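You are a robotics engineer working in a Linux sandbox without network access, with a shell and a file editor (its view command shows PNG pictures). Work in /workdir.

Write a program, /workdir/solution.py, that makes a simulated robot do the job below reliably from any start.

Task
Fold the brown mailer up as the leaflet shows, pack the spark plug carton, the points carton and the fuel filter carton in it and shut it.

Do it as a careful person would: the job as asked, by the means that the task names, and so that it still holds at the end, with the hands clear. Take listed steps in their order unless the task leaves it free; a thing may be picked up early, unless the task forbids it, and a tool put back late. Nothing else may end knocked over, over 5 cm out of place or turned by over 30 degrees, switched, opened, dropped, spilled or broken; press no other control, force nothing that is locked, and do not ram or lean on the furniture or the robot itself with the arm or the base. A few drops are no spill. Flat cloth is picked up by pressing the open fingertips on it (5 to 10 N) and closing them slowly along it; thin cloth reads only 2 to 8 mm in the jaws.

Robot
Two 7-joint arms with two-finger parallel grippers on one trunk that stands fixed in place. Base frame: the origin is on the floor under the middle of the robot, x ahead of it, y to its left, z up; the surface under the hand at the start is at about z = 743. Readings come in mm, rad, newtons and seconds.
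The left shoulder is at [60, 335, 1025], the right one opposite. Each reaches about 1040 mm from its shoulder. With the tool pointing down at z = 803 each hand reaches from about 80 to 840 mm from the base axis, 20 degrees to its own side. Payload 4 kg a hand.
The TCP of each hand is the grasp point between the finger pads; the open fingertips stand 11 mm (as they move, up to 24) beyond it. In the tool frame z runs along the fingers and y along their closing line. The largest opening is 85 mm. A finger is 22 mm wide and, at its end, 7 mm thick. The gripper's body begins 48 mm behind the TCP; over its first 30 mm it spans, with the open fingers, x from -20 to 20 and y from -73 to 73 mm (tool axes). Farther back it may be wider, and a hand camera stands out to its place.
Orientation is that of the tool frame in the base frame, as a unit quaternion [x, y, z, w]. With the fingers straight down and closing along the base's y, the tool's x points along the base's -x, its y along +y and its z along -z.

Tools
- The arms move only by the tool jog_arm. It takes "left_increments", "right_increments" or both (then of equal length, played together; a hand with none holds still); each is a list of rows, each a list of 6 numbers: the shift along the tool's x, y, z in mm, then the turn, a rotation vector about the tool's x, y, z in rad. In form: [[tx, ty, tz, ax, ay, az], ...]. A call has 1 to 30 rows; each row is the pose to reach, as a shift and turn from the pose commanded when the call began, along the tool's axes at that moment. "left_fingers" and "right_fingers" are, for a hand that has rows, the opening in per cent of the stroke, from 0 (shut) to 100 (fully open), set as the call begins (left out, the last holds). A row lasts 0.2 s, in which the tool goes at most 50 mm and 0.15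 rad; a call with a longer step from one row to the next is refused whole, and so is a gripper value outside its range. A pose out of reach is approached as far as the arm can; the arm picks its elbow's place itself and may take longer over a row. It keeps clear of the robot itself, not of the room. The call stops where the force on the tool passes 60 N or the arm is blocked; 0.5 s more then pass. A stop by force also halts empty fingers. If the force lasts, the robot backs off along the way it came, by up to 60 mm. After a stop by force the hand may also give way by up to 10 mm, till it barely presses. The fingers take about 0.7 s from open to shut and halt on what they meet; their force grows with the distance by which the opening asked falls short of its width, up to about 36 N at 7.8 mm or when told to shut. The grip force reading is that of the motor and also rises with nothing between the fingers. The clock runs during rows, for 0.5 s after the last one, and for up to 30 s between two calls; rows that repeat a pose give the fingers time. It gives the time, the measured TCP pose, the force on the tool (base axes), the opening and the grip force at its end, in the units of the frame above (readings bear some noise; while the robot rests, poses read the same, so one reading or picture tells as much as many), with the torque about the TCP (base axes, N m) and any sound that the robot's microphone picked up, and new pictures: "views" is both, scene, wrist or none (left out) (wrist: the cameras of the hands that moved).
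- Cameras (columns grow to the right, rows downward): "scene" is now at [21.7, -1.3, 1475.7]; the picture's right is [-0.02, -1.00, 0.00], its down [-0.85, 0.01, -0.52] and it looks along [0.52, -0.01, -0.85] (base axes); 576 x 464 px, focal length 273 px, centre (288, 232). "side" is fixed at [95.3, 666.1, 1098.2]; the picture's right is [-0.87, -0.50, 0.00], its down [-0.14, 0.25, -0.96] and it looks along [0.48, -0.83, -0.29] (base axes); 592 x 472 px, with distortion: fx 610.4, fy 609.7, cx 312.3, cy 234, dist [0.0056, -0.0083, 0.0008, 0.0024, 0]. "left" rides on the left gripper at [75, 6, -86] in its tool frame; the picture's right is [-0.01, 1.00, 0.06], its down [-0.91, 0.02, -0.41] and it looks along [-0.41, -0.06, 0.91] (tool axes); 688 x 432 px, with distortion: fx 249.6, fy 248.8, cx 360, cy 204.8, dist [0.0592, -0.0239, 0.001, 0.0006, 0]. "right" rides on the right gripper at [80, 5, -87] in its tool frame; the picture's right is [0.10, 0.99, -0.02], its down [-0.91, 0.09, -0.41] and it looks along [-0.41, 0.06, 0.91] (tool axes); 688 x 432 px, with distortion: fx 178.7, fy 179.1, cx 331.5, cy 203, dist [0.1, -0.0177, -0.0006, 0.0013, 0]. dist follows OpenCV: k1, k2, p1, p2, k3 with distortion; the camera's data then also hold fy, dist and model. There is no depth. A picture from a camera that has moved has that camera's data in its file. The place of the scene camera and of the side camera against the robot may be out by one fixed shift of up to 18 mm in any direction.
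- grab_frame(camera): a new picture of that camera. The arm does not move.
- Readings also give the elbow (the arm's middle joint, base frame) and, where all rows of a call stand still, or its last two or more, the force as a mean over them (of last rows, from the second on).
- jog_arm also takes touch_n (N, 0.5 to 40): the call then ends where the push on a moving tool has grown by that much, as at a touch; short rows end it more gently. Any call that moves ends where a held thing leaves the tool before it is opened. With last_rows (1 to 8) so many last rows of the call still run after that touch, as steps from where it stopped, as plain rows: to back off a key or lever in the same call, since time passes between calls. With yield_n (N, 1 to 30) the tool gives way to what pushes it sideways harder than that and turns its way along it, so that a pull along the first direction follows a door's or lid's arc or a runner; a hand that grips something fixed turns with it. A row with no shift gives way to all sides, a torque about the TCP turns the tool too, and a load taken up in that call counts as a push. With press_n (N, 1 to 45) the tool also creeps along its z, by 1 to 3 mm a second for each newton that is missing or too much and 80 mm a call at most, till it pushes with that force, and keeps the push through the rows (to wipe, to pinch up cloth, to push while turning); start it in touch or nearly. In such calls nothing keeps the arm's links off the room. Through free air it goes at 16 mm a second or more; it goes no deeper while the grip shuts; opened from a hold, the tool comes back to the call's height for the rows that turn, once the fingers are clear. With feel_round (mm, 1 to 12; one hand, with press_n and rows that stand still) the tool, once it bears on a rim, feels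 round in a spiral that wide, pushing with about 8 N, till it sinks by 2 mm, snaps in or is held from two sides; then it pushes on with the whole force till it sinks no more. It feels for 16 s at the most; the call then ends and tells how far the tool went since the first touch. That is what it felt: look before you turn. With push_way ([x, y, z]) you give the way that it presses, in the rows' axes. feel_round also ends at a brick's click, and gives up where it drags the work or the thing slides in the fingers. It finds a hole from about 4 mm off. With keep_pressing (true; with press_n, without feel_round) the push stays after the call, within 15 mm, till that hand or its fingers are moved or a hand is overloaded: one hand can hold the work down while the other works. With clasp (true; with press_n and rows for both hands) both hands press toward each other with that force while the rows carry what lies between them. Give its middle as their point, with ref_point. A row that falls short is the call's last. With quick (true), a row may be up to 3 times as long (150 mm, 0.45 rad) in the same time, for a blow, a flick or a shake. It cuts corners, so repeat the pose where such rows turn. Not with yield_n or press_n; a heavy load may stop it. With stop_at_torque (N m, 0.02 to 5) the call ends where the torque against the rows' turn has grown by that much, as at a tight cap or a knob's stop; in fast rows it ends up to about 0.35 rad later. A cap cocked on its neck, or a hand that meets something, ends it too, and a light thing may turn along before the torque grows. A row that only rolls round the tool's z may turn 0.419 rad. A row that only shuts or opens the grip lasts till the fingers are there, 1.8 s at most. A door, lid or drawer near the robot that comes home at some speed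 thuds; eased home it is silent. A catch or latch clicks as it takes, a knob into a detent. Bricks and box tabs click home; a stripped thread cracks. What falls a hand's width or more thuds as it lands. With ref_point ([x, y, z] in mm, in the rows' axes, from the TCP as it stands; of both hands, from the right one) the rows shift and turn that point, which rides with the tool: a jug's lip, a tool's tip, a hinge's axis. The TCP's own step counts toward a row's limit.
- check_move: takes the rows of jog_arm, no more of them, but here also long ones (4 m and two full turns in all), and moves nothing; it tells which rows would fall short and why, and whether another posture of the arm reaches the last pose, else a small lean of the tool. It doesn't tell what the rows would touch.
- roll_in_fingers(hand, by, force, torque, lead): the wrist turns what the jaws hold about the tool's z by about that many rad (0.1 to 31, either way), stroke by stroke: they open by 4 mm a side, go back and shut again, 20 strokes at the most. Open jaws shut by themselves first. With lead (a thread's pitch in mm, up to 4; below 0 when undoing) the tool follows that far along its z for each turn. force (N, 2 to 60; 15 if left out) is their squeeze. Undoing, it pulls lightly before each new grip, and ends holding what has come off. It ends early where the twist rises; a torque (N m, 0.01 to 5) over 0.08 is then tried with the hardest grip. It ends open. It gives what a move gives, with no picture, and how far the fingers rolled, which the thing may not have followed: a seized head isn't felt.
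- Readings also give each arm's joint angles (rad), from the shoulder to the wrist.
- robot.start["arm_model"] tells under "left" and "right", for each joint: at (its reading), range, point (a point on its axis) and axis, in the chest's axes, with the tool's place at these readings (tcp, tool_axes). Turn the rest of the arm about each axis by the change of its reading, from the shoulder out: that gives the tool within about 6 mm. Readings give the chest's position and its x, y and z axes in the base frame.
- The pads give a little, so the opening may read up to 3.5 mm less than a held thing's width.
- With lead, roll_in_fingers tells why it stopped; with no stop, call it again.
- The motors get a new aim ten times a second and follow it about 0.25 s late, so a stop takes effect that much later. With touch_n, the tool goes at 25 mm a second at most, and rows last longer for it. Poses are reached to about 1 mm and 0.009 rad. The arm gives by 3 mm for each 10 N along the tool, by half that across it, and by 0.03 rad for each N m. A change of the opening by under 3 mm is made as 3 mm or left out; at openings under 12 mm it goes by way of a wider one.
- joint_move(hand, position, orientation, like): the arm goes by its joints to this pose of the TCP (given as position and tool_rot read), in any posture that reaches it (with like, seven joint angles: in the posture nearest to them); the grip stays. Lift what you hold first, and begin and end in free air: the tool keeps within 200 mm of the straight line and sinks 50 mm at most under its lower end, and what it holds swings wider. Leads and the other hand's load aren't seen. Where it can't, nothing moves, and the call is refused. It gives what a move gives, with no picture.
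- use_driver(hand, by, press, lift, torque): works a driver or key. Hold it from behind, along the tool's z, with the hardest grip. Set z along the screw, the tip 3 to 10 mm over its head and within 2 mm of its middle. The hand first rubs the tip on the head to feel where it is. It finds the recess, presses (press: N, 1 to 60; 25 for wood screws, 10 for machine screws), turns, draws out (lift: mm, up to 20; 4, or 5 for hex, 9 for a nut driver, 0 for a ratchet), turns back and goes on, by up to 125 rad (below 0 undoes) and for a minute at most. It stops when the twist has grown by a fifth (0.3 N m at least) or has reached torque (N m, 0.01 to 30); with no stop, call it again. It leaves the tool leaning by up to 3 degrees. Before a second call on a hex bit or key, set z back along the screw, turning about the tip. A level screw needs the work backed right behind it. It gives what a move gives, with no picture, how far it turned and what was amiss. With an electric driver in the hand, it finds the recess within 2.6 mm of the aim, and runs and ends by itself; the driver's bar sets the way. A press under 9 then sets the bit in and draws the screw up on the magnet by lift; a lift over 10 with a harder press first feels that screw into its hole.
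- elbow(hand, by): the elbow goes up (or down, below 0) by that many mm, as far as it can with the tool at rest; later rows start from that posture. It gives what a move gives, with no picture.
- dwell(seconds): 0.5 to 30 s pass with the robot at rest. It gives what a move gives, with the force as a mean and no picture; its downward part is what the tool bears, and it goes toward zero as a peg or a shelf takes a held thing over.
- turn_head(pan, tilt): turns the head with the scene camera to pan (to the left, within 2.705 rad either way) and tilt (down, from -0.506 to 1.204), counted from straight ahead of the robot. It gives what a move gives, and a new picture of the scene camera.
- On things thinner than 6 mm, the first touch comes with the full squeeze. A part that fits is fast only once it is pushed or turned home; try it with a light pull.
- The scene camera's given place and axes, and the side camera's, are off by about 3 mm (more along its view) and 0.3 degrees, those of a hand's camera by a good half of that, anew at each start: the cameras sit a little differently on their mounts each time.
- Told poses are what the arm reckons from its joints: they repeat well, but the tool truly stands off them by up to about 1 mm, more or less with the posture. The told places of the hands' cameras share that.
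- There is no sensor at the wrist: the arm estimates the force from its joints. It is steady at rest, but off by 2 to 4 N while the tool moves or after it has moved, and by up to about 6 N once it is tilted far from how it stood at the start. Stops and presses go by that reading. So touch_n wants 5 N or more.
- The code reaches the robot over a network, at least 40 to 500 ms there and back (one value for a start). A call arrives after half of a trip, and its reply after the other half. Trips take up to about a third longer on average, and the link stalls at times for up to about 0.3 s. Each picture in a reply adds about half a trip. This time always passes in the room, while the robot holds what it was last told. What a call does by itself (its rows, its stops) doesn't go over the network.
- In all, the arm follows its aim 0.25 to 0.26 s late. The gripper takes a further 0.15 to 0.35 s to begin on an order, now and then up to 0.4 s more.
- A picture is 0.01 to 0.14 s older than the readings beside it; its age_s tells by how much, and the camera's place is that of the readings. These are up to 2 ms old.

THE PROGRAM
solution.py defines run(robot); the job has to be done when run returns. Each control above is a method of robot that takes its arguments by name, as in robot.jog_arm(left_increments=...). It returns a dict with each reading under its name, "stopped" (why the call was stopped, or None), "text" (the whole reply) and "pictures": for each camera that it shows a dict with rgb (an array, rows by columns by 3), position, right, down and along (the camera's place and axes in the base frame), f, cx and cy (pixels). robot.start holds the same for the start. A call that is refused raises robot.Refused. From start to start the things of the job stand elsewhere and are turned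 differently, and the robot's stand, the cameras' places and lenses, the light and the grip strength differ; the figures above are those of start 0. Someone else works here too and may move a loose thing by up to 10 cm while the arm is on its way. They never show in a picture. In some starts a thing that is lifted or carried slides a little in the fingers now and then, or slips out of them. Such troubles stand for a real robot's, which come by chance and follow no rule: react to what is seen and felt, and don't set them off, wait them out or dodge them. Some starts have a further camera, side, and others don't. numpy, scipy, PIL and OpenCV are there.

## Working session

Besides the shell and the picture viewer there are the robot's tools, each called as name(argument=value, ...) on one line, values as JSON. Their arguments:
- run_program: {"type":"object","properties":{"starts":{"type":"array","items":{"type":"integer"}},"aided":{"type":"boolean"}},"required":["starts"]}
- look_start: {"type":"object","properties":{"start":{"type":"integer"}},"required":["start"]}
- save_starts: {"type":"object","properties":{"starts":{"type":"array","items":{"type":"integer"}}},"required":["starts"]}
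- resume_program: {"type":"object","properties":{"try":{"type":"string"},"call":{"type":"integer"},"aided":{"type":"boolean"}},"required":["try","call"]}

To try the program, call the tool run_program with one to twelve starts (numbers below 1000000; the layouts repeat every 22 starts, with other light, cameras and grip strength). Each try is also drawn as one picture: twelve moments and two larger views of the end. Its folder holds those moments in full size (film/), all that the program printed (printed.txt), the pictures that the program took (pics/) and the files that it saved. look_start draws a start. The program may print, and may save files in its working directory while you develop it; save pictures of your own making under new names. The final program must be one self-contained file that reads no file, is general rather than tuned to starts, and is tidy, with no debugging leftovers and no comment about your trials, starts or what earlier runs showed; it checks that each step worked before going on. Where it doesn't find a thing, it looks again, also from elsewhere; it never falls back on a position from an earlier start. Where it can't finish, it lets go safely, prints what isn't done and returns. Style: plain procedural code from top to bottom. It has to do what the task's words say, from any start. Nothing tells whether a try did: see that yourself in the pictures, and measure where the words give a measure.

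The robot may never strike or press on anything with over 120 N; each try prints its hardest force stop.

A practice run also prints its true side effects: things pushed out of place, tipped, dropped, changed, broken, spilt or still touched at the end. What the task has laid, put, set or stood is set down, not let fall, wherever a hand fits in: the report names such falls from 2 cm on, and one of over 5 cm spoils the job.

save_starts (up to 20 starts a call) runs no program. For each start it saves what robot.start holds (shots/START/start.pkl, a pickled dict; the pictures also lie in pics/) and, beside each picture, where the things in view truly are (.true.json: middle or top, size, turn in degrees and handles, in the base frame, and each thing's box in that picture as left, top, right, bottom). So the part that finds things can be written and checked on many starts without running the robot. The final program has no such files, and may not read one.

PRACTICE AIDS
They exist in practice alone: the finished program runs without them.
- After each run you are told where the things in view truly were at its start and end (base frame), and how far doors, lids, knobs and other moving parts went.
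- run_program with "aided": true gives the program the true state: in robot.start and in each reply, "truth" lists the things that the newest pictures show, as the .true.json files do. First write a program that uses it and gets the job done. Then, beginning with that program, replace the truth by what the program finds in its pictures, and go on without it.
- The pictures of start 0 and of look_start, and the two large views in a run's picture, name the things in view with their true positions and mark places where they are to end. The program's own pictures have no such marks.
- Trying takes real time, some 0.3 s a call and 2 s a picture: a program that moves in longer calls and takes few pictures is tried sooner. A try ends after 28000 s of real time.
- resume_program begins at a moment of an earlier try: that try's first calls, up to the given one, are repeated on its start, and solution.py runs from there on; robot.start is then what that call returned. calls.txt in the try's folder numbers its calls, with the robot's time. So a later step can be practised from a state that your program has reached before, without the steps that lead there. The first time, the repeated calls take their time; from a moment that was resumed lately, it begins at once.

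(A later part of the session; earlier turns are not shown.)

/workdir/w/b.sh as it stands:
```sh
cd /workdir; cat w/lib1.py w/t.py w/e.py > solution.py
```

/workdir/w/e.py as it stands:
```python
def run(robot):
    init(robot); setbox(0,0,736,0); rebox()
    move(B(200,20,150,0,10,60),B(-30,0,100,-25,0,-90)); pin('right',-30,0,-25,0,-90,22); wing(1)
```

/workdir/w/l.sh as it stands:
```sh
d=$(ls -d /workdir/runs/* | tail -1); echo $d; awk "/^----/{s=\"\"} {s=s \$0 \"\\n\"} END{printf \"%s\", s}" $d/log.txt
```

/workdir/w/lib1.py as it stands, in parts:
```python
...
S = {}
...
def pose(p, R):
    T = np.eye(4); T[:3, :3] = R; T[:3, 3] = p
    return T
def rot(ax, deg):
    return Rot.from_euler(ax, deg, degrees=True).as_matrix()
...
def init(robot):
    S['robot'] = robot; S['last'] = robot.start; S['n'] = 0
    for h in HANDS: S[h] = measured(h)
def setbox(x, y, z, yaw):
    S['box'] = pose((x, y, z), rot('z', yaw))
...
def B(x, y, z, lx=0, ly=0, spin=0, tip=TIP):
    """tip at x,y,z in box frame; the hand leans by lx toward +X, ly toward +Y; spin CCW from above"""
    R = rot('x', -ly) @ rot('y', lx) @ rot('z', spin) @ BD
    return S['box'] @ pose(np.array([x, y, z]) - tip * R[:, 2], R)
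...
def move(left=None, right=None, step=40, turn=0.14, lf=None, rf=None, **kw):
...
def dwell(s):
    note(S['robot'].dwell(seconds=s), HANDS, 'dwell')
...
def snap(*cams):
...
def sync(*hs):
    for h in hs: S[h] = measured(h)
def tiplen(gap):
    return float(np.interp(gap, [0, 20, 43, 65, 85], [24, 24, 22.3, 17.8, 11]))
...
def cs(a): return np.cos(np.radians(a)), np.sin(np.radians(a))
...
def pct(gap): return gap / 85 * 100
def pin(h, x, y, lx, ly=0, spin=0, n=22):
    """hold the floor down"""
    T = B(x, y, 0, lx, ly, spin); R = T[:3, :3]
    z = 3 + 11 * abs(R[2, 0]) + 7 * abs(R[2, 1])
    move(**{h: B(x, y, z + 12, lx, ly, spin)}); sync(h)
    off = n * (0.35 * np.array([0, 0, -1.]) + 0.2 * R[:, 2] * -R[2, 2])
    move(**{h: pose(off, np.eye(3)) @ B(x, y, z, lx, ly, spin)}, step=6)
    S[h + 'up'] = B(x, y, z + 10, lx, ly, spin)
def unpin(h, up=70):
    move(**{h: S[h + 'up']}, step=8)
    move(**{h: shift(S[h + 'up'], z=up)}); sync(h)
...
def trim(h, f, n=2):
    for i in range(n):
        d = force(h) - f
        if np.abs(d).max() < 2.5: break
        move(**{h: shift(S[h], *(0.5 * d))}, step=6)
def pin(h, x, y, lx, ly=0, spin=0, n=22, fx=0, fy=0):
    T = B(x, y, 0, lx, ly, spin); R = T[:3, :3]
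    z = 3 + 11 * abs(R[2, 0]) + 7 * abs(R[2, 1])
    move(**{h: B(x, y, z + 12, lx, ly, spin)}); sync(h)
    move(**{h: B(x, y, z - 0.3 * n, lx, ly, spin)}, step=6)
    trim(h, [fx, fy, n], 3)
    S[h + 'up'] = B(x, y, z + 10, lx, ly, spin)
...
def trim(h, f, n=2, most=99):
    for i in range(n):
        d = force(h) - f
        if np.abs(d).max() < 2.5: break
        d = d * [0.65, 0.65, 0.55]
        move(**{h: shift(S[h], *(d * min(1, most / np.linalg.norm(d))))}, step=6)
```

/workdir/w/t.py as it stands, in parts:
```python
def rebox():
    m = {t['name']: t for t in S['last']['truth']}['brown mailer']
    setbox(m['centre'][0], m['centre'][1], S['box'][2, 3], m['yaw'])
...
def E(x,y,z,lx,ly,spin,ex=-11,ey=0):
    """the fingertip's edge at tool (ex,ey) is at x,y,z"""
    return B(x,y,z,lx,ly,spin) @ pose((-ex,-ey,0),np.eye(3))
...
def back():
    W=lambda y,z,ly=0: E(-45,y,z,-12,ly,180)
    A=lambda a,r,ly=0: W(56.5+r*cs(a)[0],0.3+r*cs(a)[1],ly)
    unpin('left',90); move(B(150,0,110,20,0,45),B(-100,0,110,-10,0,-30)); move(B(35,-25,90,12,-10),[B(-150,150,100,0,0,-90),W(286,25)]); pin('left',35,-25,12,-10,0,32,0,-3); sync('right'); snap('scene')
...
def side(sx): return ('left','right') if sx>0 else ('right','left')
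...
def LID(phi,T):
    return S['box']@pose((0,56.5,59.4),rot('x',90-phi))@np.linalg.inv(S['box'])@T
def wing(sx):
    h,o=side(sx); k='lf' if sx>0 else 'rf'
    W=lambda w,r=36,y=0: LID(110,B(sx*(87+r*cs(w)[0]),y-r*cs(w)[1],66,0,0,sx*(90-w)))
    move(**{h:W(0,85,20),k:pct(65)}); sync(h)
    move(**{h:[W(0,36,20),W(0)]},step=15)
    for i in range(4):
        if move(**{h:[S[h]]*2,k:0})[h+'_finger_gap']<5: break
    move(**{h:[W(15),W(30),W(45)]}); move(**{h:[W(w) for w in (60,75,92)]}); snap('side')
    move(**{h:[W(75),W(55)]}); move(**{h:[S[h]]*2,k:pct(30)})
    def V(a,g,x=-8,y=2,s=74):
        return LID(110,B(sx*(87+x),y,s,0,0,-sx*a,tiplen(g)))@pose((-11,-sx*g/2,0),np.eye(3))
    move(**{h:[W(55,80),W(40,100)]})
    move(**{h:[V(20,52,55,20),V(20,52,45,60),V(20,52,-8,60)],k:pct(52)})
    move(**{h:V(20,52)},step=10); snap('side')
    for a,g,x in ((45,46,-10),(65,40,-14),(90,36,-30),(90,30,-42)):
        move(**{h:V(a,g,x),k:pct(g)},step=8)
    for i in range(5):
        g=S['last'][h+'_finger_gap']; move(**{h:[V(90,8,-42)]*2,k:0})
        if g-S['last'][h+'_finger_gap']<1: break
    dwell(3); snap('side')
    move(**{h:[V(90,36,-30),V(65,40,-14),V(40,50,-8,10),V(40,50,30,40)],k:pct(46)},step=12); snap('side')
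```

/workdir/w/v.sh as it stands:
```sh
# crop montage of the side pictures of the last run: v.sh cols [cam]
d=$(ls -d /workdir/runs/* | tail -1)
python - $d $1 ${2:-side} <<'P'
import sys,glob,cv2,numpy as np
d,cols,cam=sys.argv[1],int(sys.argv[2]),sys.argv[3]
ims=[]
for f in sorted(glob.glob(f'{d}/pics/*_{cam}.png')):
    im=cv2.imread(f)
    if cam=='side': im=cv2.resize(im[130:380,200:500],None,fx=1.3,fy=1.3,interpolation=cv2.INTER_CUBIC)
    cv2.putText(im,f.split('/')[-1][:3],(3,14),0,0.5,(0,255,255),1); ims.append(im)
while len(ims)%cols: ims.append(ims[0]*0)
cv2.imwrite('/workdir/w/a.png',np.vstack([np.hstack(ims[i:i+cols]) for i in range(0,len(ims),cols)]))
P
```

View /workdir/w/a.png

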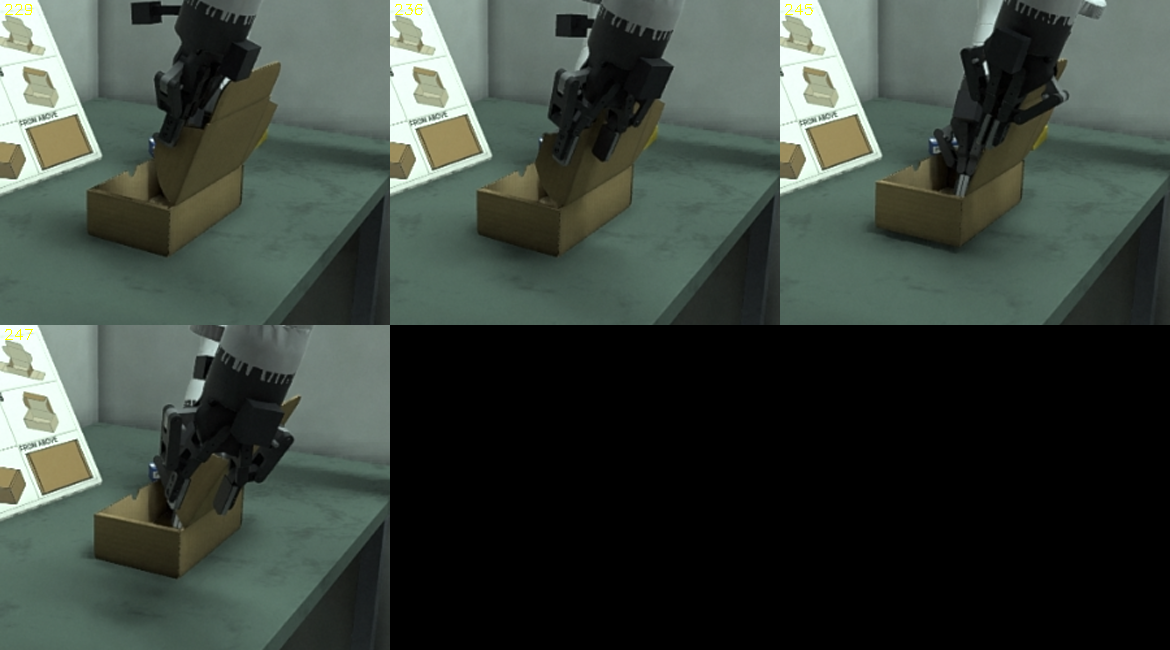

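```bash
cd /workdir && sh w/l.sh && cat w/geo.py && ls runs/051_start4 runs/051_start4/pics && python - <<'P'
import json,glob
f=sorted(glob.glob('shots/4/pics/*scene*.true.json'))
print(f)
d=json.load(open(f[0]))
for t in (d if isinstance(d,list) else d.get('things',d)): print(json.dumps(t)[:420])
P
```

```text
/workdir/runs/051_start4
1  l(200,21,149) F(0,-2,0) r(-30,0,100) F(0,1,2)  [530,31,737 y92 t0] back=89 front=89 Lbe=90 Lfe=90 Linner=89 Louter=90 Ltop=90 lid=-39 Rtop=92
2  r(-30,0,20) F(1,1,2)  Rinner=87
3  r(-30,0,7) F(-3,3,12)  [530,32,737 y92 t0] 
4  r(-30,0,7) F(-1,4,20)  
5  r(-30,0,7) F(1,-1,19)  
6  r(-30,0,7) F(-1,2,24)  
7  l(172,99,114) F(2,-2,1) g66  
8  l(123,79,121) F(2,-3,1) g66  Rbe=90
9  l(123,78,122) F(1,-3,1) g3  back=91 lid=-21 tuck=1
10  l(113,55,130) F(2,-2,1) g3  Rwing=44
11  l(86,45,134) F(4,-2,4) g3  Rwing=92
    12 side 
13  l(108,51,132) F(2,-2,2) g3  Rwing=55
14  l(108,51,131) F(1,-1,1) g30  lid=-32 Rwing=50
15  l(164,18,143) F(1,-2,0) g30  lid=-35 Rwing=45
16  l(107,139,105) F(2,-2,1) g52  
17  l(107,84,125) F(2,-2,0) g52  lid=-18
    18 side 
19  l(101,74,128) F(1,-1,0) g46  lid=-16 Rwing=52
20  l(95,70,131) F(9,0,2) g38  Rwing=80
21  l(78,67,138) F(22,6,14) g36  [530,26,741 y93 t2] lid=-15 Rwing=112 tuck=-5
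22  l(68,70,140) F(28,6,19) g31  [529,23,742 y94 t3] Rwing=119
23  l(65,84,134) F(22,11,15) g5  [529,20,741 y95 t2] lid=-21 Rwing=172
24  l(65,83,134) F(22,11,15) g5  [530,20,741 y95 t2] 
25 dwell l(64,82,134) F(21,9,15) g5 r(-42,-4,9) F(-14,0,29)  [531,19,741 y95 t2] 
    26 side 
27  l(143,110,114) F(1,-2,0) g46  [531,21,737 y95 t0] back=90 lid=-30 Rwing=100 Router=90
    28 side 
import numpy as np, cv2
from scipy.spatial.transform import Rotation as Rot
def _box(x0,x1,y0,y1,z0,z1,d=6):
    g=np.stack(np.meshgrid(*[np.linspace(a,b,max(2,int(abs(b-a)/d)+1)) for a,b in ((x0,x1),(y0,y1),(z0,z1))],indexing='ij'),-1)
    m=np.ones(g.shape[:3],bool); m[1:-1,1:-1,1:-1]=False
    return g[m]
def _link(a,b,r,w):
    a,b=np.array(a),np.array(b); P=[]
    for t in np.linspace(0,1,int(np.linalg.norm(b-a)/3)+2):
        for th in np.arange(8)*np.pi/4:
            for x in np.linspace(-w,w,5): P.append([x,*(a+(b-a)*t+r*np.array([np.cos(th),np.sin(th)]))])
    return np.array(P)
_C={}
def hand(gap):
    gap=round(gap)
    if gap in _C: return _C[gap]
    dy=37.6-(85-gap)/2; dz=np.sqrt(57.1**2-dy**2); th=np.arctan2(dz,dy)-np.arctan2(43,37.6)
    k=np.array([30.6,54.9-138]); j=k+[dy,dz]; c=k+[31.5*np.cos(th)+4.1*np.sin(th),31.5*np.sin(th)-4.1*np.cos(th)]
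    tip=j[1]+50.3; g=gap/2
    F={'pad':_box(-11,11,g,g+7,tip-37,tip,3),'back':_box(-8,8,g+7,g+13,tip-40,tip-7,3),'knuckle':_link(j,(g+9,tip-40),6,14),'outer':np.r_[_link(j,c,6,14),_link(c,k,7,8)],'inner':_link((12.7,61.4-138),(12.7+dy,61.4-138+dz),6,19.5)}
    H={}
    for n,P in F.items(): H[n+'+']=P; H[n+'-']=P*[1,-1,1]
    a=np.arange(32)*np.pi/16
    H['body']=np.array([[r*np.cos(t),r*np.sin(t),z] for t in a for z,r in [(z,38) for z in range(-135,-96,6)]+[(z,46) for z in range(-300,-135,8)]])
    H['palm']=_box(-28,28,-36,36,-97,-66); H['box']=_box(-56,-30,-18,18,-125,-82); H['cam']=_box(62,98,-16,26,-122,-84); H['white']=_box(35,82,-45,45,-157,-137)
    _C[gap]=H
    return H
def _hinge(p,ax,a):
    T=np.eye(4); R=Rot.from_rotvec(np.radians(a)*np.array(ax,float)).as_matrix(); p=np.array([*p,1.5]); T[:3,:3]=R; T[:3,3]=p-R@p
    return T
def rect(x0,x1,y0,y1): return [(x0,y0),(x1,y0),(x1,y1),(x0,y1)]
def panels(**A):
    g=lambda n: A.get(n,A.get(n[1:],0))
    P={'floor':(np.eye(4),rect(-98.2,98.2,-56.5,56.5))}
    Tf=_hinge((0,-56.5),(-1,0,0),g('front')); Tb=_hinge((0,56.5),(1,0,0),g('back')); Tl=Tb@_hinge((0,114.4),(1,0,0),g('lid'))
    P['front']=(Tf,rect(-95,95,-114.5,-56.5)); P['back']=(Tb,rect(-95,95,56.5,114.4)); P['lid']=(Tl,rect(-87,87,114.4,224))
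    P['tuck']=(Tl@_hinge((0,224),(1,0,0),g('tuck')),[(-82,224),(82,224),(82,256),(76,270),(62,276),(-62,276),(-76,270),(-82,256)])
    for n,s in (('R',1),('L',-1)):
        m=lambda Q,sy=1: [(s*x,sy*y) for x,y in Q]; ax=(0,-s,0); ear=[(95,59.5),(147,59.5),(147,96),(122,111),(95,112)]
        P[n+'fe']=(Tf@_hinge((95*s,0),ax,g(n+'fe')),m(ear,-1)); P[n+'be']=(Tb@_hinge((95*s,0),ax,g(n+'be')),m(ear))
        P[n+'wing']=(Tl@_hinge((87*s,0),ax,g(n+'wing')),m([(87,118),(102,122),(117,134),(136,164),(136,202),(87,218)]))
        To=_hinge((98.2*s,0),ax,g(n+'outer')); Tt=To@_hinge((156.3*s,0),ax,g(n+'top')); Ti=Tt@_hinge((163.1*s,0),ax,g(n+'inner'))
        P[n+'outer']=(To,m(rect(98.2,156.3,-58,58))); P[n+'top']=(Tt,m(rect(156.3,163.1,-56,56))); P[n+'inner']=(Ti,m([(163.1,-54),(219,-51),(219,51),(163.1,54)]))
    return P
def _dist(Q,poly):
    poly=np.array(poly,float); a=poly; b=np.roll(poly,-1,0); e=b-a; d=Q[:,None,:2]-a
    t=np.clip((d*e).sum(-1)/(e*e).sum(-1),0,1); dd=np.linalg.norm(d-t[...,None]*e,axis=-1).min(1)
    cr=e[:,0]*d[...,1]-e[:,1]*d[...,0]; dd[(cr>=0).all(1)|(cr<=0).all(1)]=0
    return np.hypot(dd,np.maximum(np.abs(Q[:,2]-1.5)-1.5,0))
def clear(T,gap,P,lim=12):
    out={}
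    for part,pts in hand(gap).items():
        W=pts@T[:3,:3].T+T[:3,3]
        if W[:,2].min()<out.get('table',(lim,))[0]: out['table']=(W[:,2].min(),part)
        for n,(U,poly) in P.items():
            d=_dist((W-U[:3,3])@U[:3,:3],poly).min()
            if d<out.get(n,(lim,))[0]: out[n]=(d,part)
    return ' '.join(f'{n}:{p}:{d:.0f}' for n,(d,p) in out.items())
def draw(items,P,axes=(0,2),lim=(-20,260,-10,230),s=1.6):
    im=np.full((int((lim[3]-lim[2])*s),int((lim[1]-lim[0])*s),3),255,np.uint8)
    uv=lambda W: np.c_[(W[:,axes[0]]-lim[0])*s,(lim[3]-W[:,axes[1]])*s].round().astype(np.int32)
    for T,gap in items:
        for part,pts in hand(gap).items():
            for u in uv(pts@T[:3,:3].T+T[:3,3]): cv2.circle(im,tuple(map(int,u)),1,(200,200,200) if part in('cam','white','box') else (90,90,90),-1)
    for n,(U,poly) in P.items():
        cv2.polylines(im,[uv(np.c_[poly,np.full(len(poly),1.5)]@U[:3,:3].T+U[:3,3])],True,(0,90,220),1)
    return im
runs/051_start4:
calls.txt
film
film.png
log.txt
pics
printed.txt
solution.py

runs/051_start4/pics:
217_scene.json
217_scene.png
229_side.json
229_side.png
236_side.json
236_side.png
245_side.json
245_side.png
247_side.json
247_side.png
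['shots/4/pics/000_scene.true.json']
{"name": "brown mailer", "centre": [565.0, 68.0, 737.0], "size": [196.0, 113.0, 3.0], "yaw": 99.0, "tilt": 0, "foot_top_z": [736.0, 739.0], "box": [250, 217, 302, 246]}
{"name": "spark plug carton", "centre": [593.0, -357.0, 748.0], "size": [86.0, 24.0, 24.0], "yaw": 99.0, "tilt": 0, "foot_top_z": [736.0, 760.0], "box": [371, 221, 396, 231]}
{"name": "brown mailer inside", "top": [561.0, 67.0, 739.0], "size": [152.0, 86.0], "yaw": 99.0}
{"name": "points carton", "centre": [671.0, 442.0, 748.0], "size": [54.0, 39.0, 24.0], "yaw": 66.0, "tilt": 0, "foot_top_z": [736.0, 760.0], "box": [179, 200, 197, 213]}
{"name": "fuel filter carton", "centre": [680.0, -217.0, 748.0], "size": [67.0, 33.0, 24.0], "yaw": -134.0, "tilt": 0, "foot_top_z": [736.0, 760.0], "box": [336, 201, 354, 217]}
{"name": "brown mailer right wall top", "centre": [540.0, 225.0, 737.0], "moves": "turns", "axis": [0.99, 0.16, 0.0], "pivot": [540.0, 222.0, 737.0], "now": 0.0, "shut_open": [90.0, 0.0], "box": [234, 224, 236, 247]}
{"name": "brown mailer right inner wall", "centre": [535.0, 257.0, 737.0], "handles": [[532.0, 277.0, 737.0]], "moves": "turns", "axis": [0.99, 0.16, 0.0], "pivot": [539.0, 229.0, 737.0], "now": 0.0, "shut_open": [90.0, 0.0], "box": [218, 224, 234, 248]}
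{"name": "brown mailer right back ear", "centre": [463.0, 173.0, 737.0], "handles": [[464.0, 193.0, 737.0]], "moves": "turns", "axis": [0.99, 0.16, 0.0], "pivot": [465.0, 148.0, 737.0], "now": 0.0, "shut_open": [90.0, 0.0], "box": [238, 246, 252, 259]}
{"name": "brown mailer right outer wall", "centre": [545.0, 193.0, 737.0], "moves": "turns", "axis": [0.99, 0.16, 0.0], "pivot": [550.0, 165.0, 737.0], "now": -0.0, "shut_open": [90.0, 0.0], "box": [235, 222, 251, 248]}
{"name": "brown mailer left inner wall", "centre": [595.0, -122.0, 737.0], "handles": [[598.0, -142.0, 737.0]], "moves": "turns", "axis": [-0.99, -0.16, 0.0], "pivot": [590.0, -94.0, 737.0], "now": 0.0, "shut_open": [90.0, 0.0], "box": [314, 215, 333, 238]}
{"name": "brown mailer right lid wing", "centre": [380.0, 148.0, 737.0], "handles": [[365.0, 166.0, 737.0]], "moves": "turns", "axis": [0.99, 0.16, 0.0], "pivot": [386.0, 127.0, 737.0], "now": 0.0, "shut_open": [90.0, 0.0], "box": [241, 259, 256, 286]}
{"name": "brown mailer right front ear", "centre": [629.0, 199.0, 737.0], "handles": [[622.0, 218.0, 737.0]], "moves": "turns", "axis": [0.99, 0.16, 0.0], "pivot": [635.0, 175.0, 737.0], "now": -0.0, "shut_open": [90.0, 0.0], "box": [238, 211, 251, 223]}
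{"name": "brown mailer left wall top", "centre": [590.0, -90.0, 737.0], "moves": "turns", "axis": [-0.99, -0.16, 0.0], "pivot": [589.0, -87.0, 737.0], "now": 0.0, "shut_open": [90.0, 0.0], "box": [312, 216, 319, 238]}
{"name": "brown mailer back wall", "centre": [480.0, 54.0, 737.0], "moves": "turns", "axis": [-0.16, 0.99, 0.0], "pivot": [509.0, 59.0, 737.0], "now": -0.0, "shut_open": [90.0, 0.0], "box": [252, 240, 304, 259]}
{"name": "brown mailer left outer wall", "centre": [585.0, -58.0, 737.0], "moves": "turns", "axis": [-0.99, -0.16, 0.0], "pivot": [580.0, -30.0, 737.0], "now": -0.0, "shut_open": [90.0, 0.0], "box": [298, 216, 318, 240]}
{"name": "brown mailer lid", "centre": [397.0, 41.0, 737.0], "moves": "turns", "axis": [-0.16, 0.99, 0.0], "pivot": [452.0, 50.0, 737.0], "now": -0.0, "shut_open": [90.0, 0.0], "box": [255, 253, 307, 288]}
```

```bash
cd /workdir && python - <<'P'
s=open('w/t.py').read()
i=s.index('def wing(sx):')
s=s[:i]+'''def wing(sx):
    h,o=side(sx); k='lf' if sx>0 else 'rf'
    W=lambda w,r=36,y=0: LID(110,B(sx*(87+r*cs(w)[0]),y-r*cs(w)[1],66,0,0,sx*(90-w)))
    move(**{h:W(0,85,20),k:pct(65)}); sync(h)
    move(**{h:[W(0,36,20),W(0)]},step=15)
    for i in range(4):
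        if move(**{h:[S[h]]*2,k:0})[h+'_finger_gap']<5: break
    move(**{h:[W(w) for w in (15,30,45,60,75,92)]})
    move(**{h:[W(75),W(55)]}); move(**{h:[S[h]]*2,k:pct(30)})
    def V(a,g,x=-8,y=2,lean=0,s=74):
        return LID(110,B(sx*(87+x),y,s,0,0,-sx*a,0))@pose((0,0,0),rot('y',lean))@pose((-11,-sx*g/2,-tiplen(g)),np.eye(3))
    move(**{h:[W(55,80),W(40,100)]})
    move(**{h:[V(20,52,55,20),V(20,52,45,60),V(20,52,-8,60)],k:pct(52)})
    move(**{h:V(20,52)},step=10)
    for a,g,x,l in ((45,46,-10,8),(65,40,-16,20),(90,36,-32,30),(90,30,-42,30)):
        move(**{h:V(a,g,x,2,l),k:pct(g)},step=8)
    for i in range(5):
        g=S['last'][h+'_finger_gap']; move(**{h:[V(90,8,-42,2,30)]*2,k:0})
        if g-S['last'][h+'_finger_gap']<1: break
    dwell(2); snap('side')
    move(**{h:[V(90,36,-32,2,30),V(65,40,-16,2,20),V(40,50,-8,10,5),V(40,50,30,40)],k:pct(46)},step=12); snap('side')
'''
open('w/t.py','w').write(s)
open('w/e.py','w').write('''def run(robot):
    init(robot); setbox(0,0,736,0); rebox()
    move(B(200,20,150,0,10,60),B(-30,0,100,-25,0,-90)); pin('right',-30,0,-25,0,-90,22); wing(1)
    unpin('right',100); rebox()
    move([B(170,-20,170,0,0,0),B(100,-25,150,15,-5,90)],B(-200,0,150,0,10,-60),lf=0)
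    move(B(20,-20,100,20,-10,90)); pin('left',20,-20,20,-10,90,22); wing(-1)
    unpin('left',100); snap('side','scene')
''')
P
sh w/b.sh
```

```text
(no output)
```

resume_program(try="049_start4", call=175, aided=true)

```text
start 4: the program ran to its end; ended at 429 s after 55 calls; force stops 0; side effects: none; picture: runs/052_start4/film.png
truly, at the start (base frame, mm): brown mailer middle [565.0, 68.0, 737.0], turned 99.0 degrees; spark plug carton middle [593.0, -357.0, 748.0], turned 99.0 degrees; brown mailer inside top [561.0, 67.0, 739.0], turned 99.0 degrees; points carton middle [671.0, 442.0, 748.0], turned 66.0 degrees; fuel filter carton middle [680.0, -217.0, 748.0], turned -134.0 degrees; brown mailer right wall top middle [540.0, 225.0, 737.0], turned to 0.0 degrees (shut 90.0, open 0.0); brown mailer right inner wall middle [535.0, 257.0, 737.0], turned to 0.0 degrees (shut 90.0, open 0.0); brown mailer right back ear middle [463.0, 173.0, 737.0], turned to 0.0 degrees (shut 90.0, open 0.0); brown mailer right outer wall middle [545.0, 193.0, 737.0], turned to -0.0 degrees (shut 90.0, open 0.0); brown mailer left inner wall middle [595.0, -122.0, 737.0], turned to 0.0 degrees (shut 90.0, open 0.0); brown mailer right lid wing middle [380.0, 148.0, 737.0], turned to 0.0 degrees (shut 90.0, open 0.0); brown mailer right front ear middle [629.0, 199.0, 737.0], turned to -0.0 degrees (shut 90.0, open 0.0); brown mailer left wall top middle [590.0, -90.0, 737.0], turned to 0.0 degrees (shut 90.0, open 0.0); brown mailer back wall middle [480.0, 54.0, 737.0], turned to -0.0 degrees (shut 90.0, open 0.0); brown mailer left outer wall middle [585.0, -58.0, 737.0], turned to -0.0 degrees (shut 90.0, open 0.0); brown mailer lid middle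 [397.0, 41.0, 737.0], turned to -0.0 degrees (shut 90.0, open 0.0)
truly, at the end (base frame, mm): brown mailer middle [534.0, 37.0, 737.0], turned 90.0 degrees; spark plug carton middle [593.0, -357.0, 748.0], turned 99.0 degrees; brown mailer inside top [530.0, 37.0, 739.0], turned 90.0 degrees; points carton middle [671.0, 442.0, 748.0], turned 66.0 degrees; fuel filter carton middle [680.0, -217.0, 748.0], turned -134.0 degrees; brown mailer left lid wing middle [459.0, -46.0, 852.0], turned to 99.7 degrees (shut 90.0, open 0.0); brown mailer right wall top middle [533.0, 133.0, 795.0], turned to 91.5 degrees (shut 90.0, open 0.0); brown mailer lid middle [443.0, 37.0, 839.0], turned to -36.8 degrees (shut 90.0, open 0.0); brown mailer right lid wing middle [458.0, 130.0, 852.0], turned to 74.0 degrees (shut 90.0, open 0.0); brown mailer front wall middle [591.0, 38.0, 766.0], turned to 89.0 degrees (shut 90.0, open 0.0); brown mailer right inner wall middle [533.0, 129.0, 767.0], turned to 87.7 degrees (shut 90.0, open 0.0); brown mailer right outer wall middle [533.0, 136.0, 767.0], turned to 89.5 degrees (shut 90.0, open 0.0); brown mailer back wall middle [477.0, 37.0, 766.0], turned to 89.3 degrees (shut 90.0, open 0.0); brown mailer left wall top middle [534.0, -58.0, 795.0], turned to 89.8 degrees (shut 90.0, open 0.0); brown mailer left back ear middle [502.0, -58.0, 765.0], turned to 89.5 degrees (shut 90.0, open 0.0); brown mailer left inner wall middle [534.0, -54.0, 767.0], turned to 89.5 degrees (shut 90.0, open 0.0)
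truly, parts that move: brown mailer right wall top turns from 90 (shut) to 0 (open) degrees: 0 at the start, 0 to 91.9 on the way, 91.5 at the end; brown mailer right inner wall turns from 90 (shut) to 0 (open) degrees: 0 at the start, 0 to 87.7 on the way, 87.7 at the end; brown mailer right back ear turns from 90 (shut) to 0 (open) degrees: 0 at the start, 0 to 89.5 on the way, 89.5 at the end; brown mailer right outer wall turns from 90 (shut) to 0 (open) degrees: -0 at the start, -0 to 89.5 on the way, 89.5 at the end; brown mailer left inner wall turns from 90 (shut) to 0 (open) degrees: 0 at the start, 0 to 89.5 on the way, 89.5 at the end; brown mailer right lid wing turns from 90 (shut) to 0 (open) degrees: 0 at the start, -0.6 to 172 on the way, 74 at the end; brown mailer right front ear turns from 90 (shut) to 0 (open) degrees: -0 at the start, -0 to 89.5 on the way, 89.5 at the end; brown mailer left wall top turns from 90 (shut) to 0 (open) degrees: 0 at the start, 0 to 90.1 on the way, 89.8 at the end
```

```bash
cd /workdir && sh w/l.sh && sh w/v.sh 3
```

```text
/workdir/runs/052_start4
1  l(200,21,150) F(0,-2,1) r(-30,0,100) F(-1,2,1)  [530,31,737 y92 t0] back=89 front=89 Lbe=90 Lfe=90 Linner=89 Louter=90 Ltop=90 lid=-39 Rtop=92
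2  r(-30,1,19) F(1,1,2)  Rinner=87
3  r(-30,0,7) F(-3,3,12)  [530,32,737 y92 t0] 
4  r(-30,0,7) F(-2,4,19)  
5  r(-30,0,7) F(1,0,20)  
6  l(172,98,114) F(1,-3,1) g66  
7  l(123,79,121) F(1,-2,1) g66  Rbe=90
8  l(124,78,121) F(2,-2,1) g3  back=91 lid=-21
9  l(86,44,134) F(1,-2,4) g3  Rwing=92 tuck=1
10  l(108,51,132) F(1,-3,3) g3  Rwing=55
11  l(108,51,131) F(1,-2,1) g30  lid=-32 Rwing=50
12  l(164,18,143) F(1,-2,1) g30  lid=-35 Rwing=45
13  l(107,138,104) F(1,-2,0) g52  
14  l(108,84,124) F(2,-1,1) g52  lid=-18
15  l(101,74,127) F(2,-2,1) g46  lid=-21 Rwing=54
16  l(89,68,128) F(3,-1,1) g40  [530,31,737 y92 t0] Rwing=88
17  l(65,64,129) F(6,0,1) g36 EL421  [529,31,737 y92 t0] Rwing=133
18  l(59,68,128) F(14,2,4) g29 EL417  [528,28,738 y93 t0] Rwing=141
19  l(57,78,123) F(5,0,0) g8 EL394  [528,28,737 y93 t0] lid=-20 Rwing=172 tuck=-1
20  l(57,78,123) F(5,0,0) g8 EL394  
21 dwell l(57,78,123) F(5,0,0) g8 EL395 r(-34,0,7) F(-4,1,21)  [529,28,737 y93 t0] 
    22 side 
23  l(143,111,115) F(0,-2,0) g46  [526,34,737 y95 t0] lid=-34 Rwing=74
    24 side 
25  r(-30,0,18) F(0,2,1)  [526,33,737 y95 t0] 
26  r(-30,0,119) F(-1,1,1)  
27  l(100,-25,150) F(0,-2,-1) r(-200,0,149) F(1,2,1)  Rfe=90 Router=90
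28  l(20,-20,99) F(0,0,0)  
29  l(20,-22,25) F(3,0,9)  [526,33,740 y95 t3] 
30  l(20,-21,12) F(4,5,27)  [530,34,744 y95 t7] front=85
31  l(20,-20,11) F(-1,-3,19)  
32  l(20,-20,11) F(1,2,24)  
33  r(-172,98,114) F(2,0,2) g66  [530,34,744 y94 t7] 
34  r(-123,78,120) F(2,1,1) g66  
35  r(-123,74,123) F(2,-2,1) g4  [530,34,742 y94 t5] back=88
36  r(-84,41,137) F(1,-3,2) g3  [529,34,742 y94 t5] Lwing=92 lid=-26 tuck=1
37  r(-107,48,134) F(3,-2,3) g3  Lwing=55
38  r(-108,51,131) F(2,0,2) g30  [530,34,743 y94 t6] back=89 Lwing=45 lid=-34
39  r(-164,18,143) F(1,0,0) g30  
40  r(-107,138,104) F(2,1,0) g52  
41  r(-107,83,124) F(2,2,0) g52  lid=-28
42  r(-101,74,127) F(1,1,0) g46  back=90 Lwing=49 lid=-32
43  r(-89,68,128) F(-1,0,1) g40  Lwing=86 lid=-35
44  r(-64,65,128) F(0,1,3) g37 EL-415  Lwing=136 lid=-32
45  r(-57,68,126) F(-6,1,3) g28 EL-402  [528,36,743 y92 t6] Lwing=148 lid=-30
46  r(-55,75,126) F(0,-2,-1) g9 EL-381  [527,36,743 y92 t6] Lwing=172 lid=-27 tuck=-0
47  r(-55,75,126) F(0,-2,0) g9 EL-380  
48 dwell l(21,-19,10) F(3,3,23) r(-55,75,126) F(0,-2,0) g9 EL-380  
    49 side back=89
50  r(-143,111,115) F(2,0,2) g46  Lwing=100
    51 side 
52  l(20,-17,13) F(1,0,2)  [529,36,744 y92 t7] front=88
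53  l(20,-19,113) F(3,-1,0)  [534,37,737 y90 t0] lid=-37
    55 side scene 
```

View /workdir/w/a.png

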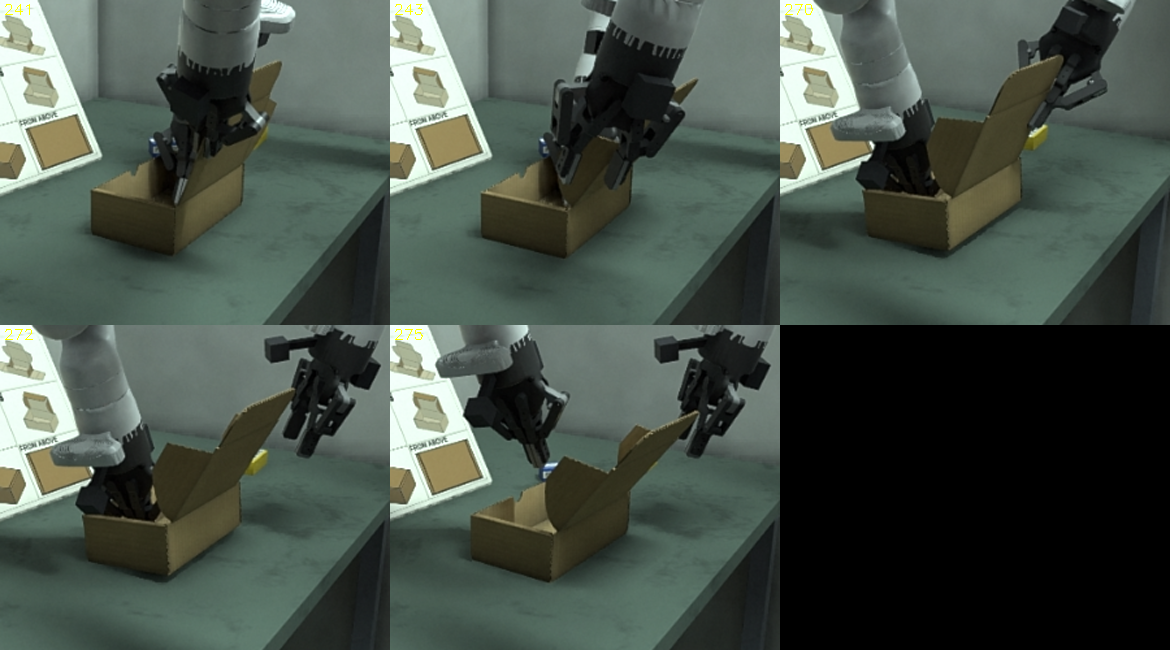

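```bash
cd /workdir && sed -n 190,230p runs/052_start4/calls.txt | cut -c1-110; sed -n 194,204p runs/051_start4/calls.txt | cut -c1-110
```

```text
190 364.1 s jog_arm
191 365.8 s jog_arm
192 367.2 s jog_arm
193 368.7 s jog_arm
194 370.3 s jog_arm
195 371.3 s jog_arm
196 373.9 s dwell
197 373.9 s grab_frame
198 377.4 s jog_arm
199 377.5 s grab_frame
200 378.9 s jog_arm
201 380.1 s jog_arm
202 385.1 s jog_arm
203 386.3 s jog_arm
204 387.4 s jog_arm
205 388.8 s jog_arm
206 389.6 s jog_arm
207 390.4 s jog_arm
208 392.6 s jog_arm
209 394.4 s jog_arm
210 396.1 s jog_arm
211 399.5 s jog_arm
212 401.3 s jog_arm
213 402.9 s jog_arm
214 404.3 s jog_arm
215 407.5 s jog_arm
216 409.4 s jog_arm
217 410.8 s jog_arm
218 412.3 s jog_arm
219 414.5 s jog_arm
220 415.5 s jog_arm
221 417.1 s jog_arm
222 418.1 s jog_arm
223 420.7 s dwell
224 420.8 s grab_frame
225 424.9 s jog_arm
226 425.0 s grab_frame
227 426.3 s jog_arm
228 428.2 s jog_arm
229 428.3 s grab_frame
230 428.4 s grab_frame
194 365.4 s jog_arm
195 366.8 s jog_arm
196 368.4 s jog_arm
197 369.8 s jog_arm
198 370.8 s jog_arm
199 371.8 s jog_arm
200 375.4 s dwell
201 375.5 s grab_frame
202 379.1 s jog_arm
203 379.2 s grab_frame
```

```bash
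cd /workdir
python - <<'P'
s=open('w/t.py').read()
s=s.replace("(90,36,-32,30),(90,30,-42,30))","(90,34,-30,30),(90,28,-38,30))").replace("V(90,8,-42,2,30)","V(90,8,-38,2,30)")
s=s.replace("""    dwell(2); snap('side')
    move(**{h:[V(90,36,-32,2,30),V(65,40,-16,2,20),V(40,50,-8,10,5),V(40,50,30,40)],k:pct(46)},step=12); snap('side')
""","""    dwell(2)
    move(**{h:[V(90,28,-38,2,30)]*3,k:pct(28)})
    move(**{h:[V(90,28,-24,2,30),V(65,28,-8,2,20),V(45,28,0,4,8),V(40,28,30,30)]},step=12)
""")
s+='''def TK(phi,t,r,off=0):
    """point on the tuck, off its outer face"""
    c,s=cs(phi); c2,s2=cs(phi-t)
    return np.array([56.5-109.6*c-r*c2+off*s2,59.4+109.6*s+r*s2+off*c2])
def tuck():
    G=lambda phi,t,r=16: B(-25,*TK(phi,t,r),-12,phi-t-90,-90)
    move(right=[B(-150,130,230,-5,10,0),G(122,0,80)],rf=100); sync('right')
    move(right=G(122,0),step=15)
    for i in range(4):
        if move(right=[S['right']]*2,rf=0)['right_finger_gap']<5: break
    snap('side')
    move(right=[G(122+53*u,115*u) for u in np.linspace(0,0.5,5)],step=15)
    move(right=[G(122+53*u,115*u) for u in np.linspace(0.5,1,5)],step=15); dwell(2); snap('side')
    move(right=[G(175-45*u,115-50*u) for u in np.linspace(0,1,6)],step=15)
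    move(right=[S['right']]*2,rf=pct(30)); move(right=G(130,65,75),step=15); snap('side')
def close():
    X=-15
    def P(phi,d,g,ly):
        y,z=TK(phi,0,-d,1.5)
        return B(X,y,z,-8,ly,-90,tiplen(g))@pose((0,-g/2,0),np.eye(3))
    move(right=[B(X,150,210,-8,10,-90)],rf=pct(70)); sync('right')
    move(right=[B(X,140,125,-8,10,-90)],step=15); snap('side')
    move(right=[P(105,20,70,12),P(90,22,70,0),P(75,24,70,-8)],step=12)
    move(right=[P(60,25,70,-15),P(45,25,70,-22),P(33,25,70,-28)],step=12); snap('side')
    for g in (58,46,34):
        move(right=P(33,25,g,-28),rf=pct(g),step=4)
    snap('side')
    move(right=[P(27,25,34,-32),P(20,25,34,-32)],step=5); snap('side')
    move(right=P(20,25,50,-20),rf=pct(50),step=5)
    move(right=[P(12,22,50,-10),P(5,20,50,0)],step=5); snap('side')
    move(right=P(-1,20,50,0),step=3)
    move(right=P(10,20,50,0),step=3); snap('side')
'''
open('w/t.py','w').write(s)
open('w/e.py','w').write('''def run(robot):
    init(robot); setbox(0,0,736,0); rebox()
    move(B(200,20,150,0,10,60),B(-35,-15,100,-12,-10)); pin('right',-35,-15,-12,-10,0,25); wing(1)
    unpin('right',100); rebox()
    move([B(170,-20,170,0,0,0),B(100,-25,150,12,-10)],B(-200,0,150,0,10,-60),lf=0)
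    move(B(35,-15,100,12,-10)); pin('left',35,-15,12,-10,0,25); wing(-1)
    tuck(); move(right=B(-120,60,230,-8,0,-90))
    unpin('left',100); rebox()
    T=lambda z: E(94,-10,z,20,0,0,0,7)
    move(T(110)); move(T(70)); sync('left'); move(T(52),step=5); trim('left',[0,0,35],3)
    close()
''')
P
sh w/b.sh
```

```text
(no output)
```

resume_program(try="049_start4", call=175, aided=true)

```text
start 4: the program ran to its end; ended at 467 s after 76 calls; force stops 1, the hardest at 60 N; side effects: spares box lid is still touched; spares box flap is still touched; spares box right dust is still touched; picture: runs/053_start4/film.png
truly, at the start (base frame, mm): brown mailer middle [565.0, 68.0, 737.0], turned 99.0 degrees; spark plug carton middle [593.0, -357.0, 748.0], turned 99.0 degrees; brown mailer inside top [561.0, 67.0, 739.0], turned 99.0 degrees; points carton middle [671.0, 442.0, 748.0], turned 66.0 degrees; fuel filter carton middle [680.0, -217.0, 748.0], turned -134.0 degrees; brown mailer right wall top middle [540.0, 225.0, 737.0], turned to 0.0 degrees (shut 90.0, open 0.0); brown mailer right inner wall middle [535.0, 257.0, 737.0], turned to 0.0 degrees (shut 90.0, open 0.0); brown mailer right back ear middle [463.0, 173.0, 737.0], turned to 0.0 degrees (shut 90.0, open 0.0); brown mailer right outer wall middle [545.0, 193.0, 737.0], turned to -0.0 degrees (shut 90.0, open 0.0); brown mailer left inner wall middle [595.0, -122.0, 737.0], turned to 0.0 degrees (shut 90.0, open 0.0); brown mailer right lid wing middle [380.0, 148.0, 737.0], turned to 0.0 degrees (shut 90.0, open 0.0); brown mailer right front ear middle [629.0, 199.0, 737.0], turned to -0.0 degrees (shut 90.0, open 0.0); brown mailer left wall top middle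 [590.0, -90.0, 737.0], turned to 0.0 degrees (shut 90.0, open 0.0); brown mailer back wall middle [480.0, 54.0, 737.0], turned to -0.0 degrees (shut 90.0, open 0.0); brown mailer left outer wall middle [585.0, -58.0, 737.0], turned to -0.0 degrees (shut 90.0, open 0.0); brown mailer lid middle [397.0, 41.0, 737.0], turned to -0.0 degrees (shut 90.0, open 0.0)
truly, at the end (base frame, mm): brown mailer middle [547.0, 32.0, 737.0], turned 105.0 degrees; spark plug carton middle [593.0, -357.0, 748.0], turned 99.0 degrees; brown mailer inside top [543.0, 31.0, 739.0], turned 105.0 degrees; points carton middle [671.0, 442.0, 748.0], turned 66.0 degrees; fuel filter carton middle [680.0, -217.0, 748.0], turned -134.0 degrees; brown mailer right wall top middle [522.0, 124.0, 795.0], turned to 93.2 degrees (shut 90.0, open 0.0); brown mailer tuck flap middle [556.0, 35.0, 902.0], turned to 59.6 degrees (shut 90.0, open 0.0); brown mailer right outer wall middle [521.0, 127.0, 767.0], turned to 89.5 degrees (shut 90.0, open 0.0); brown mailer right inner wall middle [523.0, 120.0, 766.0], turned to 86.1 degrees (shut 90.0, open 0.0); brown mailer lid middle [513.0, 23.0, 847.0], turned to 19.8 degrees (shut 90.0, open 0.0); brown mailer right lid wing middle [510.0, 108.0, 840.0], turned to 100.9 degrees (shut 90.0, open 0.0); brown mailer left lid wing middle [554.0, -53.0, 840.0], turned to 98.4 degrees (shut 90.0, open 0.0); brown mailer left wall top middle [572.0, -60.0, 795.0], turned to 92.8 degrees (shut 90.0, open 0.0); brown mailer front wall middle [602.0, 47.0, 766.0], turned to 89.5 degrees (shut 90.0, open 0.0); brown mailer back wall middle [493.0, 17.0, 766.0], turned to 91.3 degrees (shut 90.0, open 0.0); brown mailer left inner wall middle [571.0, -56.0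, 766.0], turned to 86.5 degrees (shut 90.0, open 0.0)
truly, parts that move: brown mailer right wall top turns from 90 (shut) to 0 (open) degrees: 0 at the start, 0 to 93.4 on the way, 93.2 at the end; brown mailer right inner wall turns from 90 (shut) to 0 (open) degrees: 0 at the start, 0 to 87.5 on the way, 86.1 at the end; brown mailer right back ear turns from 90 (shut) to 0 (open) degrees: 0 at the start, 0 to 90 on the way, 89.5 at the end; brown mailer right outer wall turns from 90 (shut) to 0 (open) degrees: -0 at the start, -0 to 90.4 on the way, 89.5 at the end; brown mailer left inner wall turns from 90 (shut) to 0 (open) degrees: 0 at the start, 0 to 89.2 on the way, 86.5 at the end; brown mailer right lid wing turns from 90 (shut) to 0 (open) degrees: 0 at the start, -0.5 to 172 on the way, 100.9 at the end; brown mailer right front ear turns from 90 (shut) to 0 (open) degrees: -0 at the start, -0 to 90 on the way, 89.5 at the end; brown mailer left wall top turns from 90 (shut) to 0 (open) degrees: 0 at the start, 0 to 93 on the way, 92.8 at the end
```

```bash
cd /workdir && sh w/l.sh | sed -n '14,200p' && sh w/v.sh 4
```

```text
13  l(107,139,103) F(0,-1,0) g52  lid=-35
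14  l(107,84,124) F(1,-1,1) g52  lid=-18
15  l(101,74,127) F(4,-2,1) g46  lid=-21 Rwing=54
16  l(88,69,128) F(4,-1,0) g38  [530,31,737 y92 t0] Linner=87 Rwing=90
17  l(66,67,128) F(3,-2,1) g34 EL423  [529,31,737 y92 t0] lid=-22 Rwing=133
18  l(61,70,127) F(8,-1,2) g26 EL414  [528,30,738 y93 t0] lid=-21 Rwing=144
19  l(59,79,124) F(3,-1,0) g8 EL394  [528,29,737 y93 t0] Rwing=172 tuck=-1
20  l(59,79,124) F(3,-1,0) g8 EL394  
21 dwell l(59,79,124) F(3,-1,0) g8 EL393 r(-32,-18,4) F(-2,2,24)  
22  l(57,69,127) F(4,-1,1) g28 EL411  [529,30,737 y92 t0] back=91 Rwing=148
23  l(134,110,118) F(1,-3,1) g28  Rwing=100
24  r(-36,-14,15) F(0,2,1)  [526,27,737 y93 t0] lid=-35
25  r(-35,-15,116) F(0,2,0)  
26  l(99,-25,150) F(0,-2,0) r(-200,0,150) F(1,1,0)  
27  l(35,-15,100) F(0,-1,0)  
28  l(35,-14,18) F(1,-1,0)  
29  l(32,-17,7) F(-2,-1,11)  
30  l(31,-18,5) F(0,3,20)  Rtop=93
31  l(31,-18,4) F(1,2,25)  
32  r(-172,98,115) F(2,0,2) g65  
33  r(-123,78,122) F(2,0,1) g65  
34  r(-123,79,122) F(2,0,1) g3  lid=-21
35  r(-86,45,134) F(1,0,3) g3  Lwing=92 tuck=1
36  r(-108,51,132) F(2,0,3) g3  Lwing=55
37  r(-108,51,131) F(2,1,1) g30  Lwing=49 lid=-32
38  r(-164,19,143) F(1,1,0) g30  Lwing=45
39  r(-107,139,105) F(0,0,0) g52  lid=-34
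40  r(-107,84,125) F(1,2,1) g52  lid=-18
41  r(-101,74,127) F(1,2,1) g46  Lwing=55 lid=-21
42  r(-89,69,128) F(0,1,0) g40  Lwing=89
43  r(-67,65,129) F(-3,2,2) g34 EL-410  Lwing=132
44  r(-62,68,128) F(-8,2,4) g28 EL-398  [525,28,737 y92 t0] Lwing=142
45  r(-59,78,125) F(-2,3,1) g8 EL-381  Lwing=172 tuck=-2
46  r(-59,78,125) F(-2,2,1) g8 EL-380  
47 dwell l(31,-19,4) F(2,1,25) r(-59,78,125) F(-2,2,1) g8 EL-380  
48  r(-58,68,128) F(0,1,0) g28 EL-396  Lwing=147 tuck=0
49  r(-135,110,118) F(2,0,0) g28  [526,28,737 y92 t0] Lwing=99
50  r(-25,156,221) F(0,1,1) g85 J7=-2.7  
51  r(-25,123,165) F(2,1,0) g85 J7=-2.5  lid=-34
52  r(-25,123,165) F(2,1,1) g3 J7=-2.5  
    53 side 
54  r(-24,150,134) F(-1,2,4) g3  back=90 lid=-57 Rinner=86 tuck=56
55  r(-25,158,84) F(-2,5,5) g3  lid=-84 tuck=114
56 dwell l(30,-19,4) F(1,0,24) r(-25,158,84) F(-2,4,5) g3  
    57 side 
58  r(-25,120,158) F(0,3,3) g3  lid=-40 tuck=65
59  r(-25,120,157) F(-1,2,1) g30  tuck=64
60  r(-25,95,211) F(-1,2,0) g30  
    61 side 
62  r(-120,60,230) F(0,0,1) g30  
63  l(34,-15,17) F(0,-1,-1)  [522,31,737 y92 t0] 
64  l(34,-15,116) F(0,-1,0)  
65  l(99,-10,108) F(1,0,0)  
66  l(100,-9,68) F(1,-1,0)  
67  l(99,-10,59) F(1,4,18)  
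68  l(99,-10,58) F(2,5,32)  Router=90
69  l(100,-10,58) F(2,1,33)  
70  r(-16,149,209) F(1,2,1) g70  Router=90
71  r(-14,140,126) F(2,4,4) g72  back=91 lid=-56 tuck=116
    72 side 
73  r(-13,2,131) F(0,3,2) g71  lid=12 Rwing=104 tuck=67
74  r(-13,-27,111) F(-1,2,2) g70 stops so far: 1, the hardest at 60 N | stopped in row 7 (left hand): the force on the tool passed its limit at 60 N (the readings are from after the stop); the commanded pose is now the measured one [546,32,737 y105 t0] lid=20 Rwing=102 tuck=59
    76 side scene [547,32,737 y105 t0] 
```

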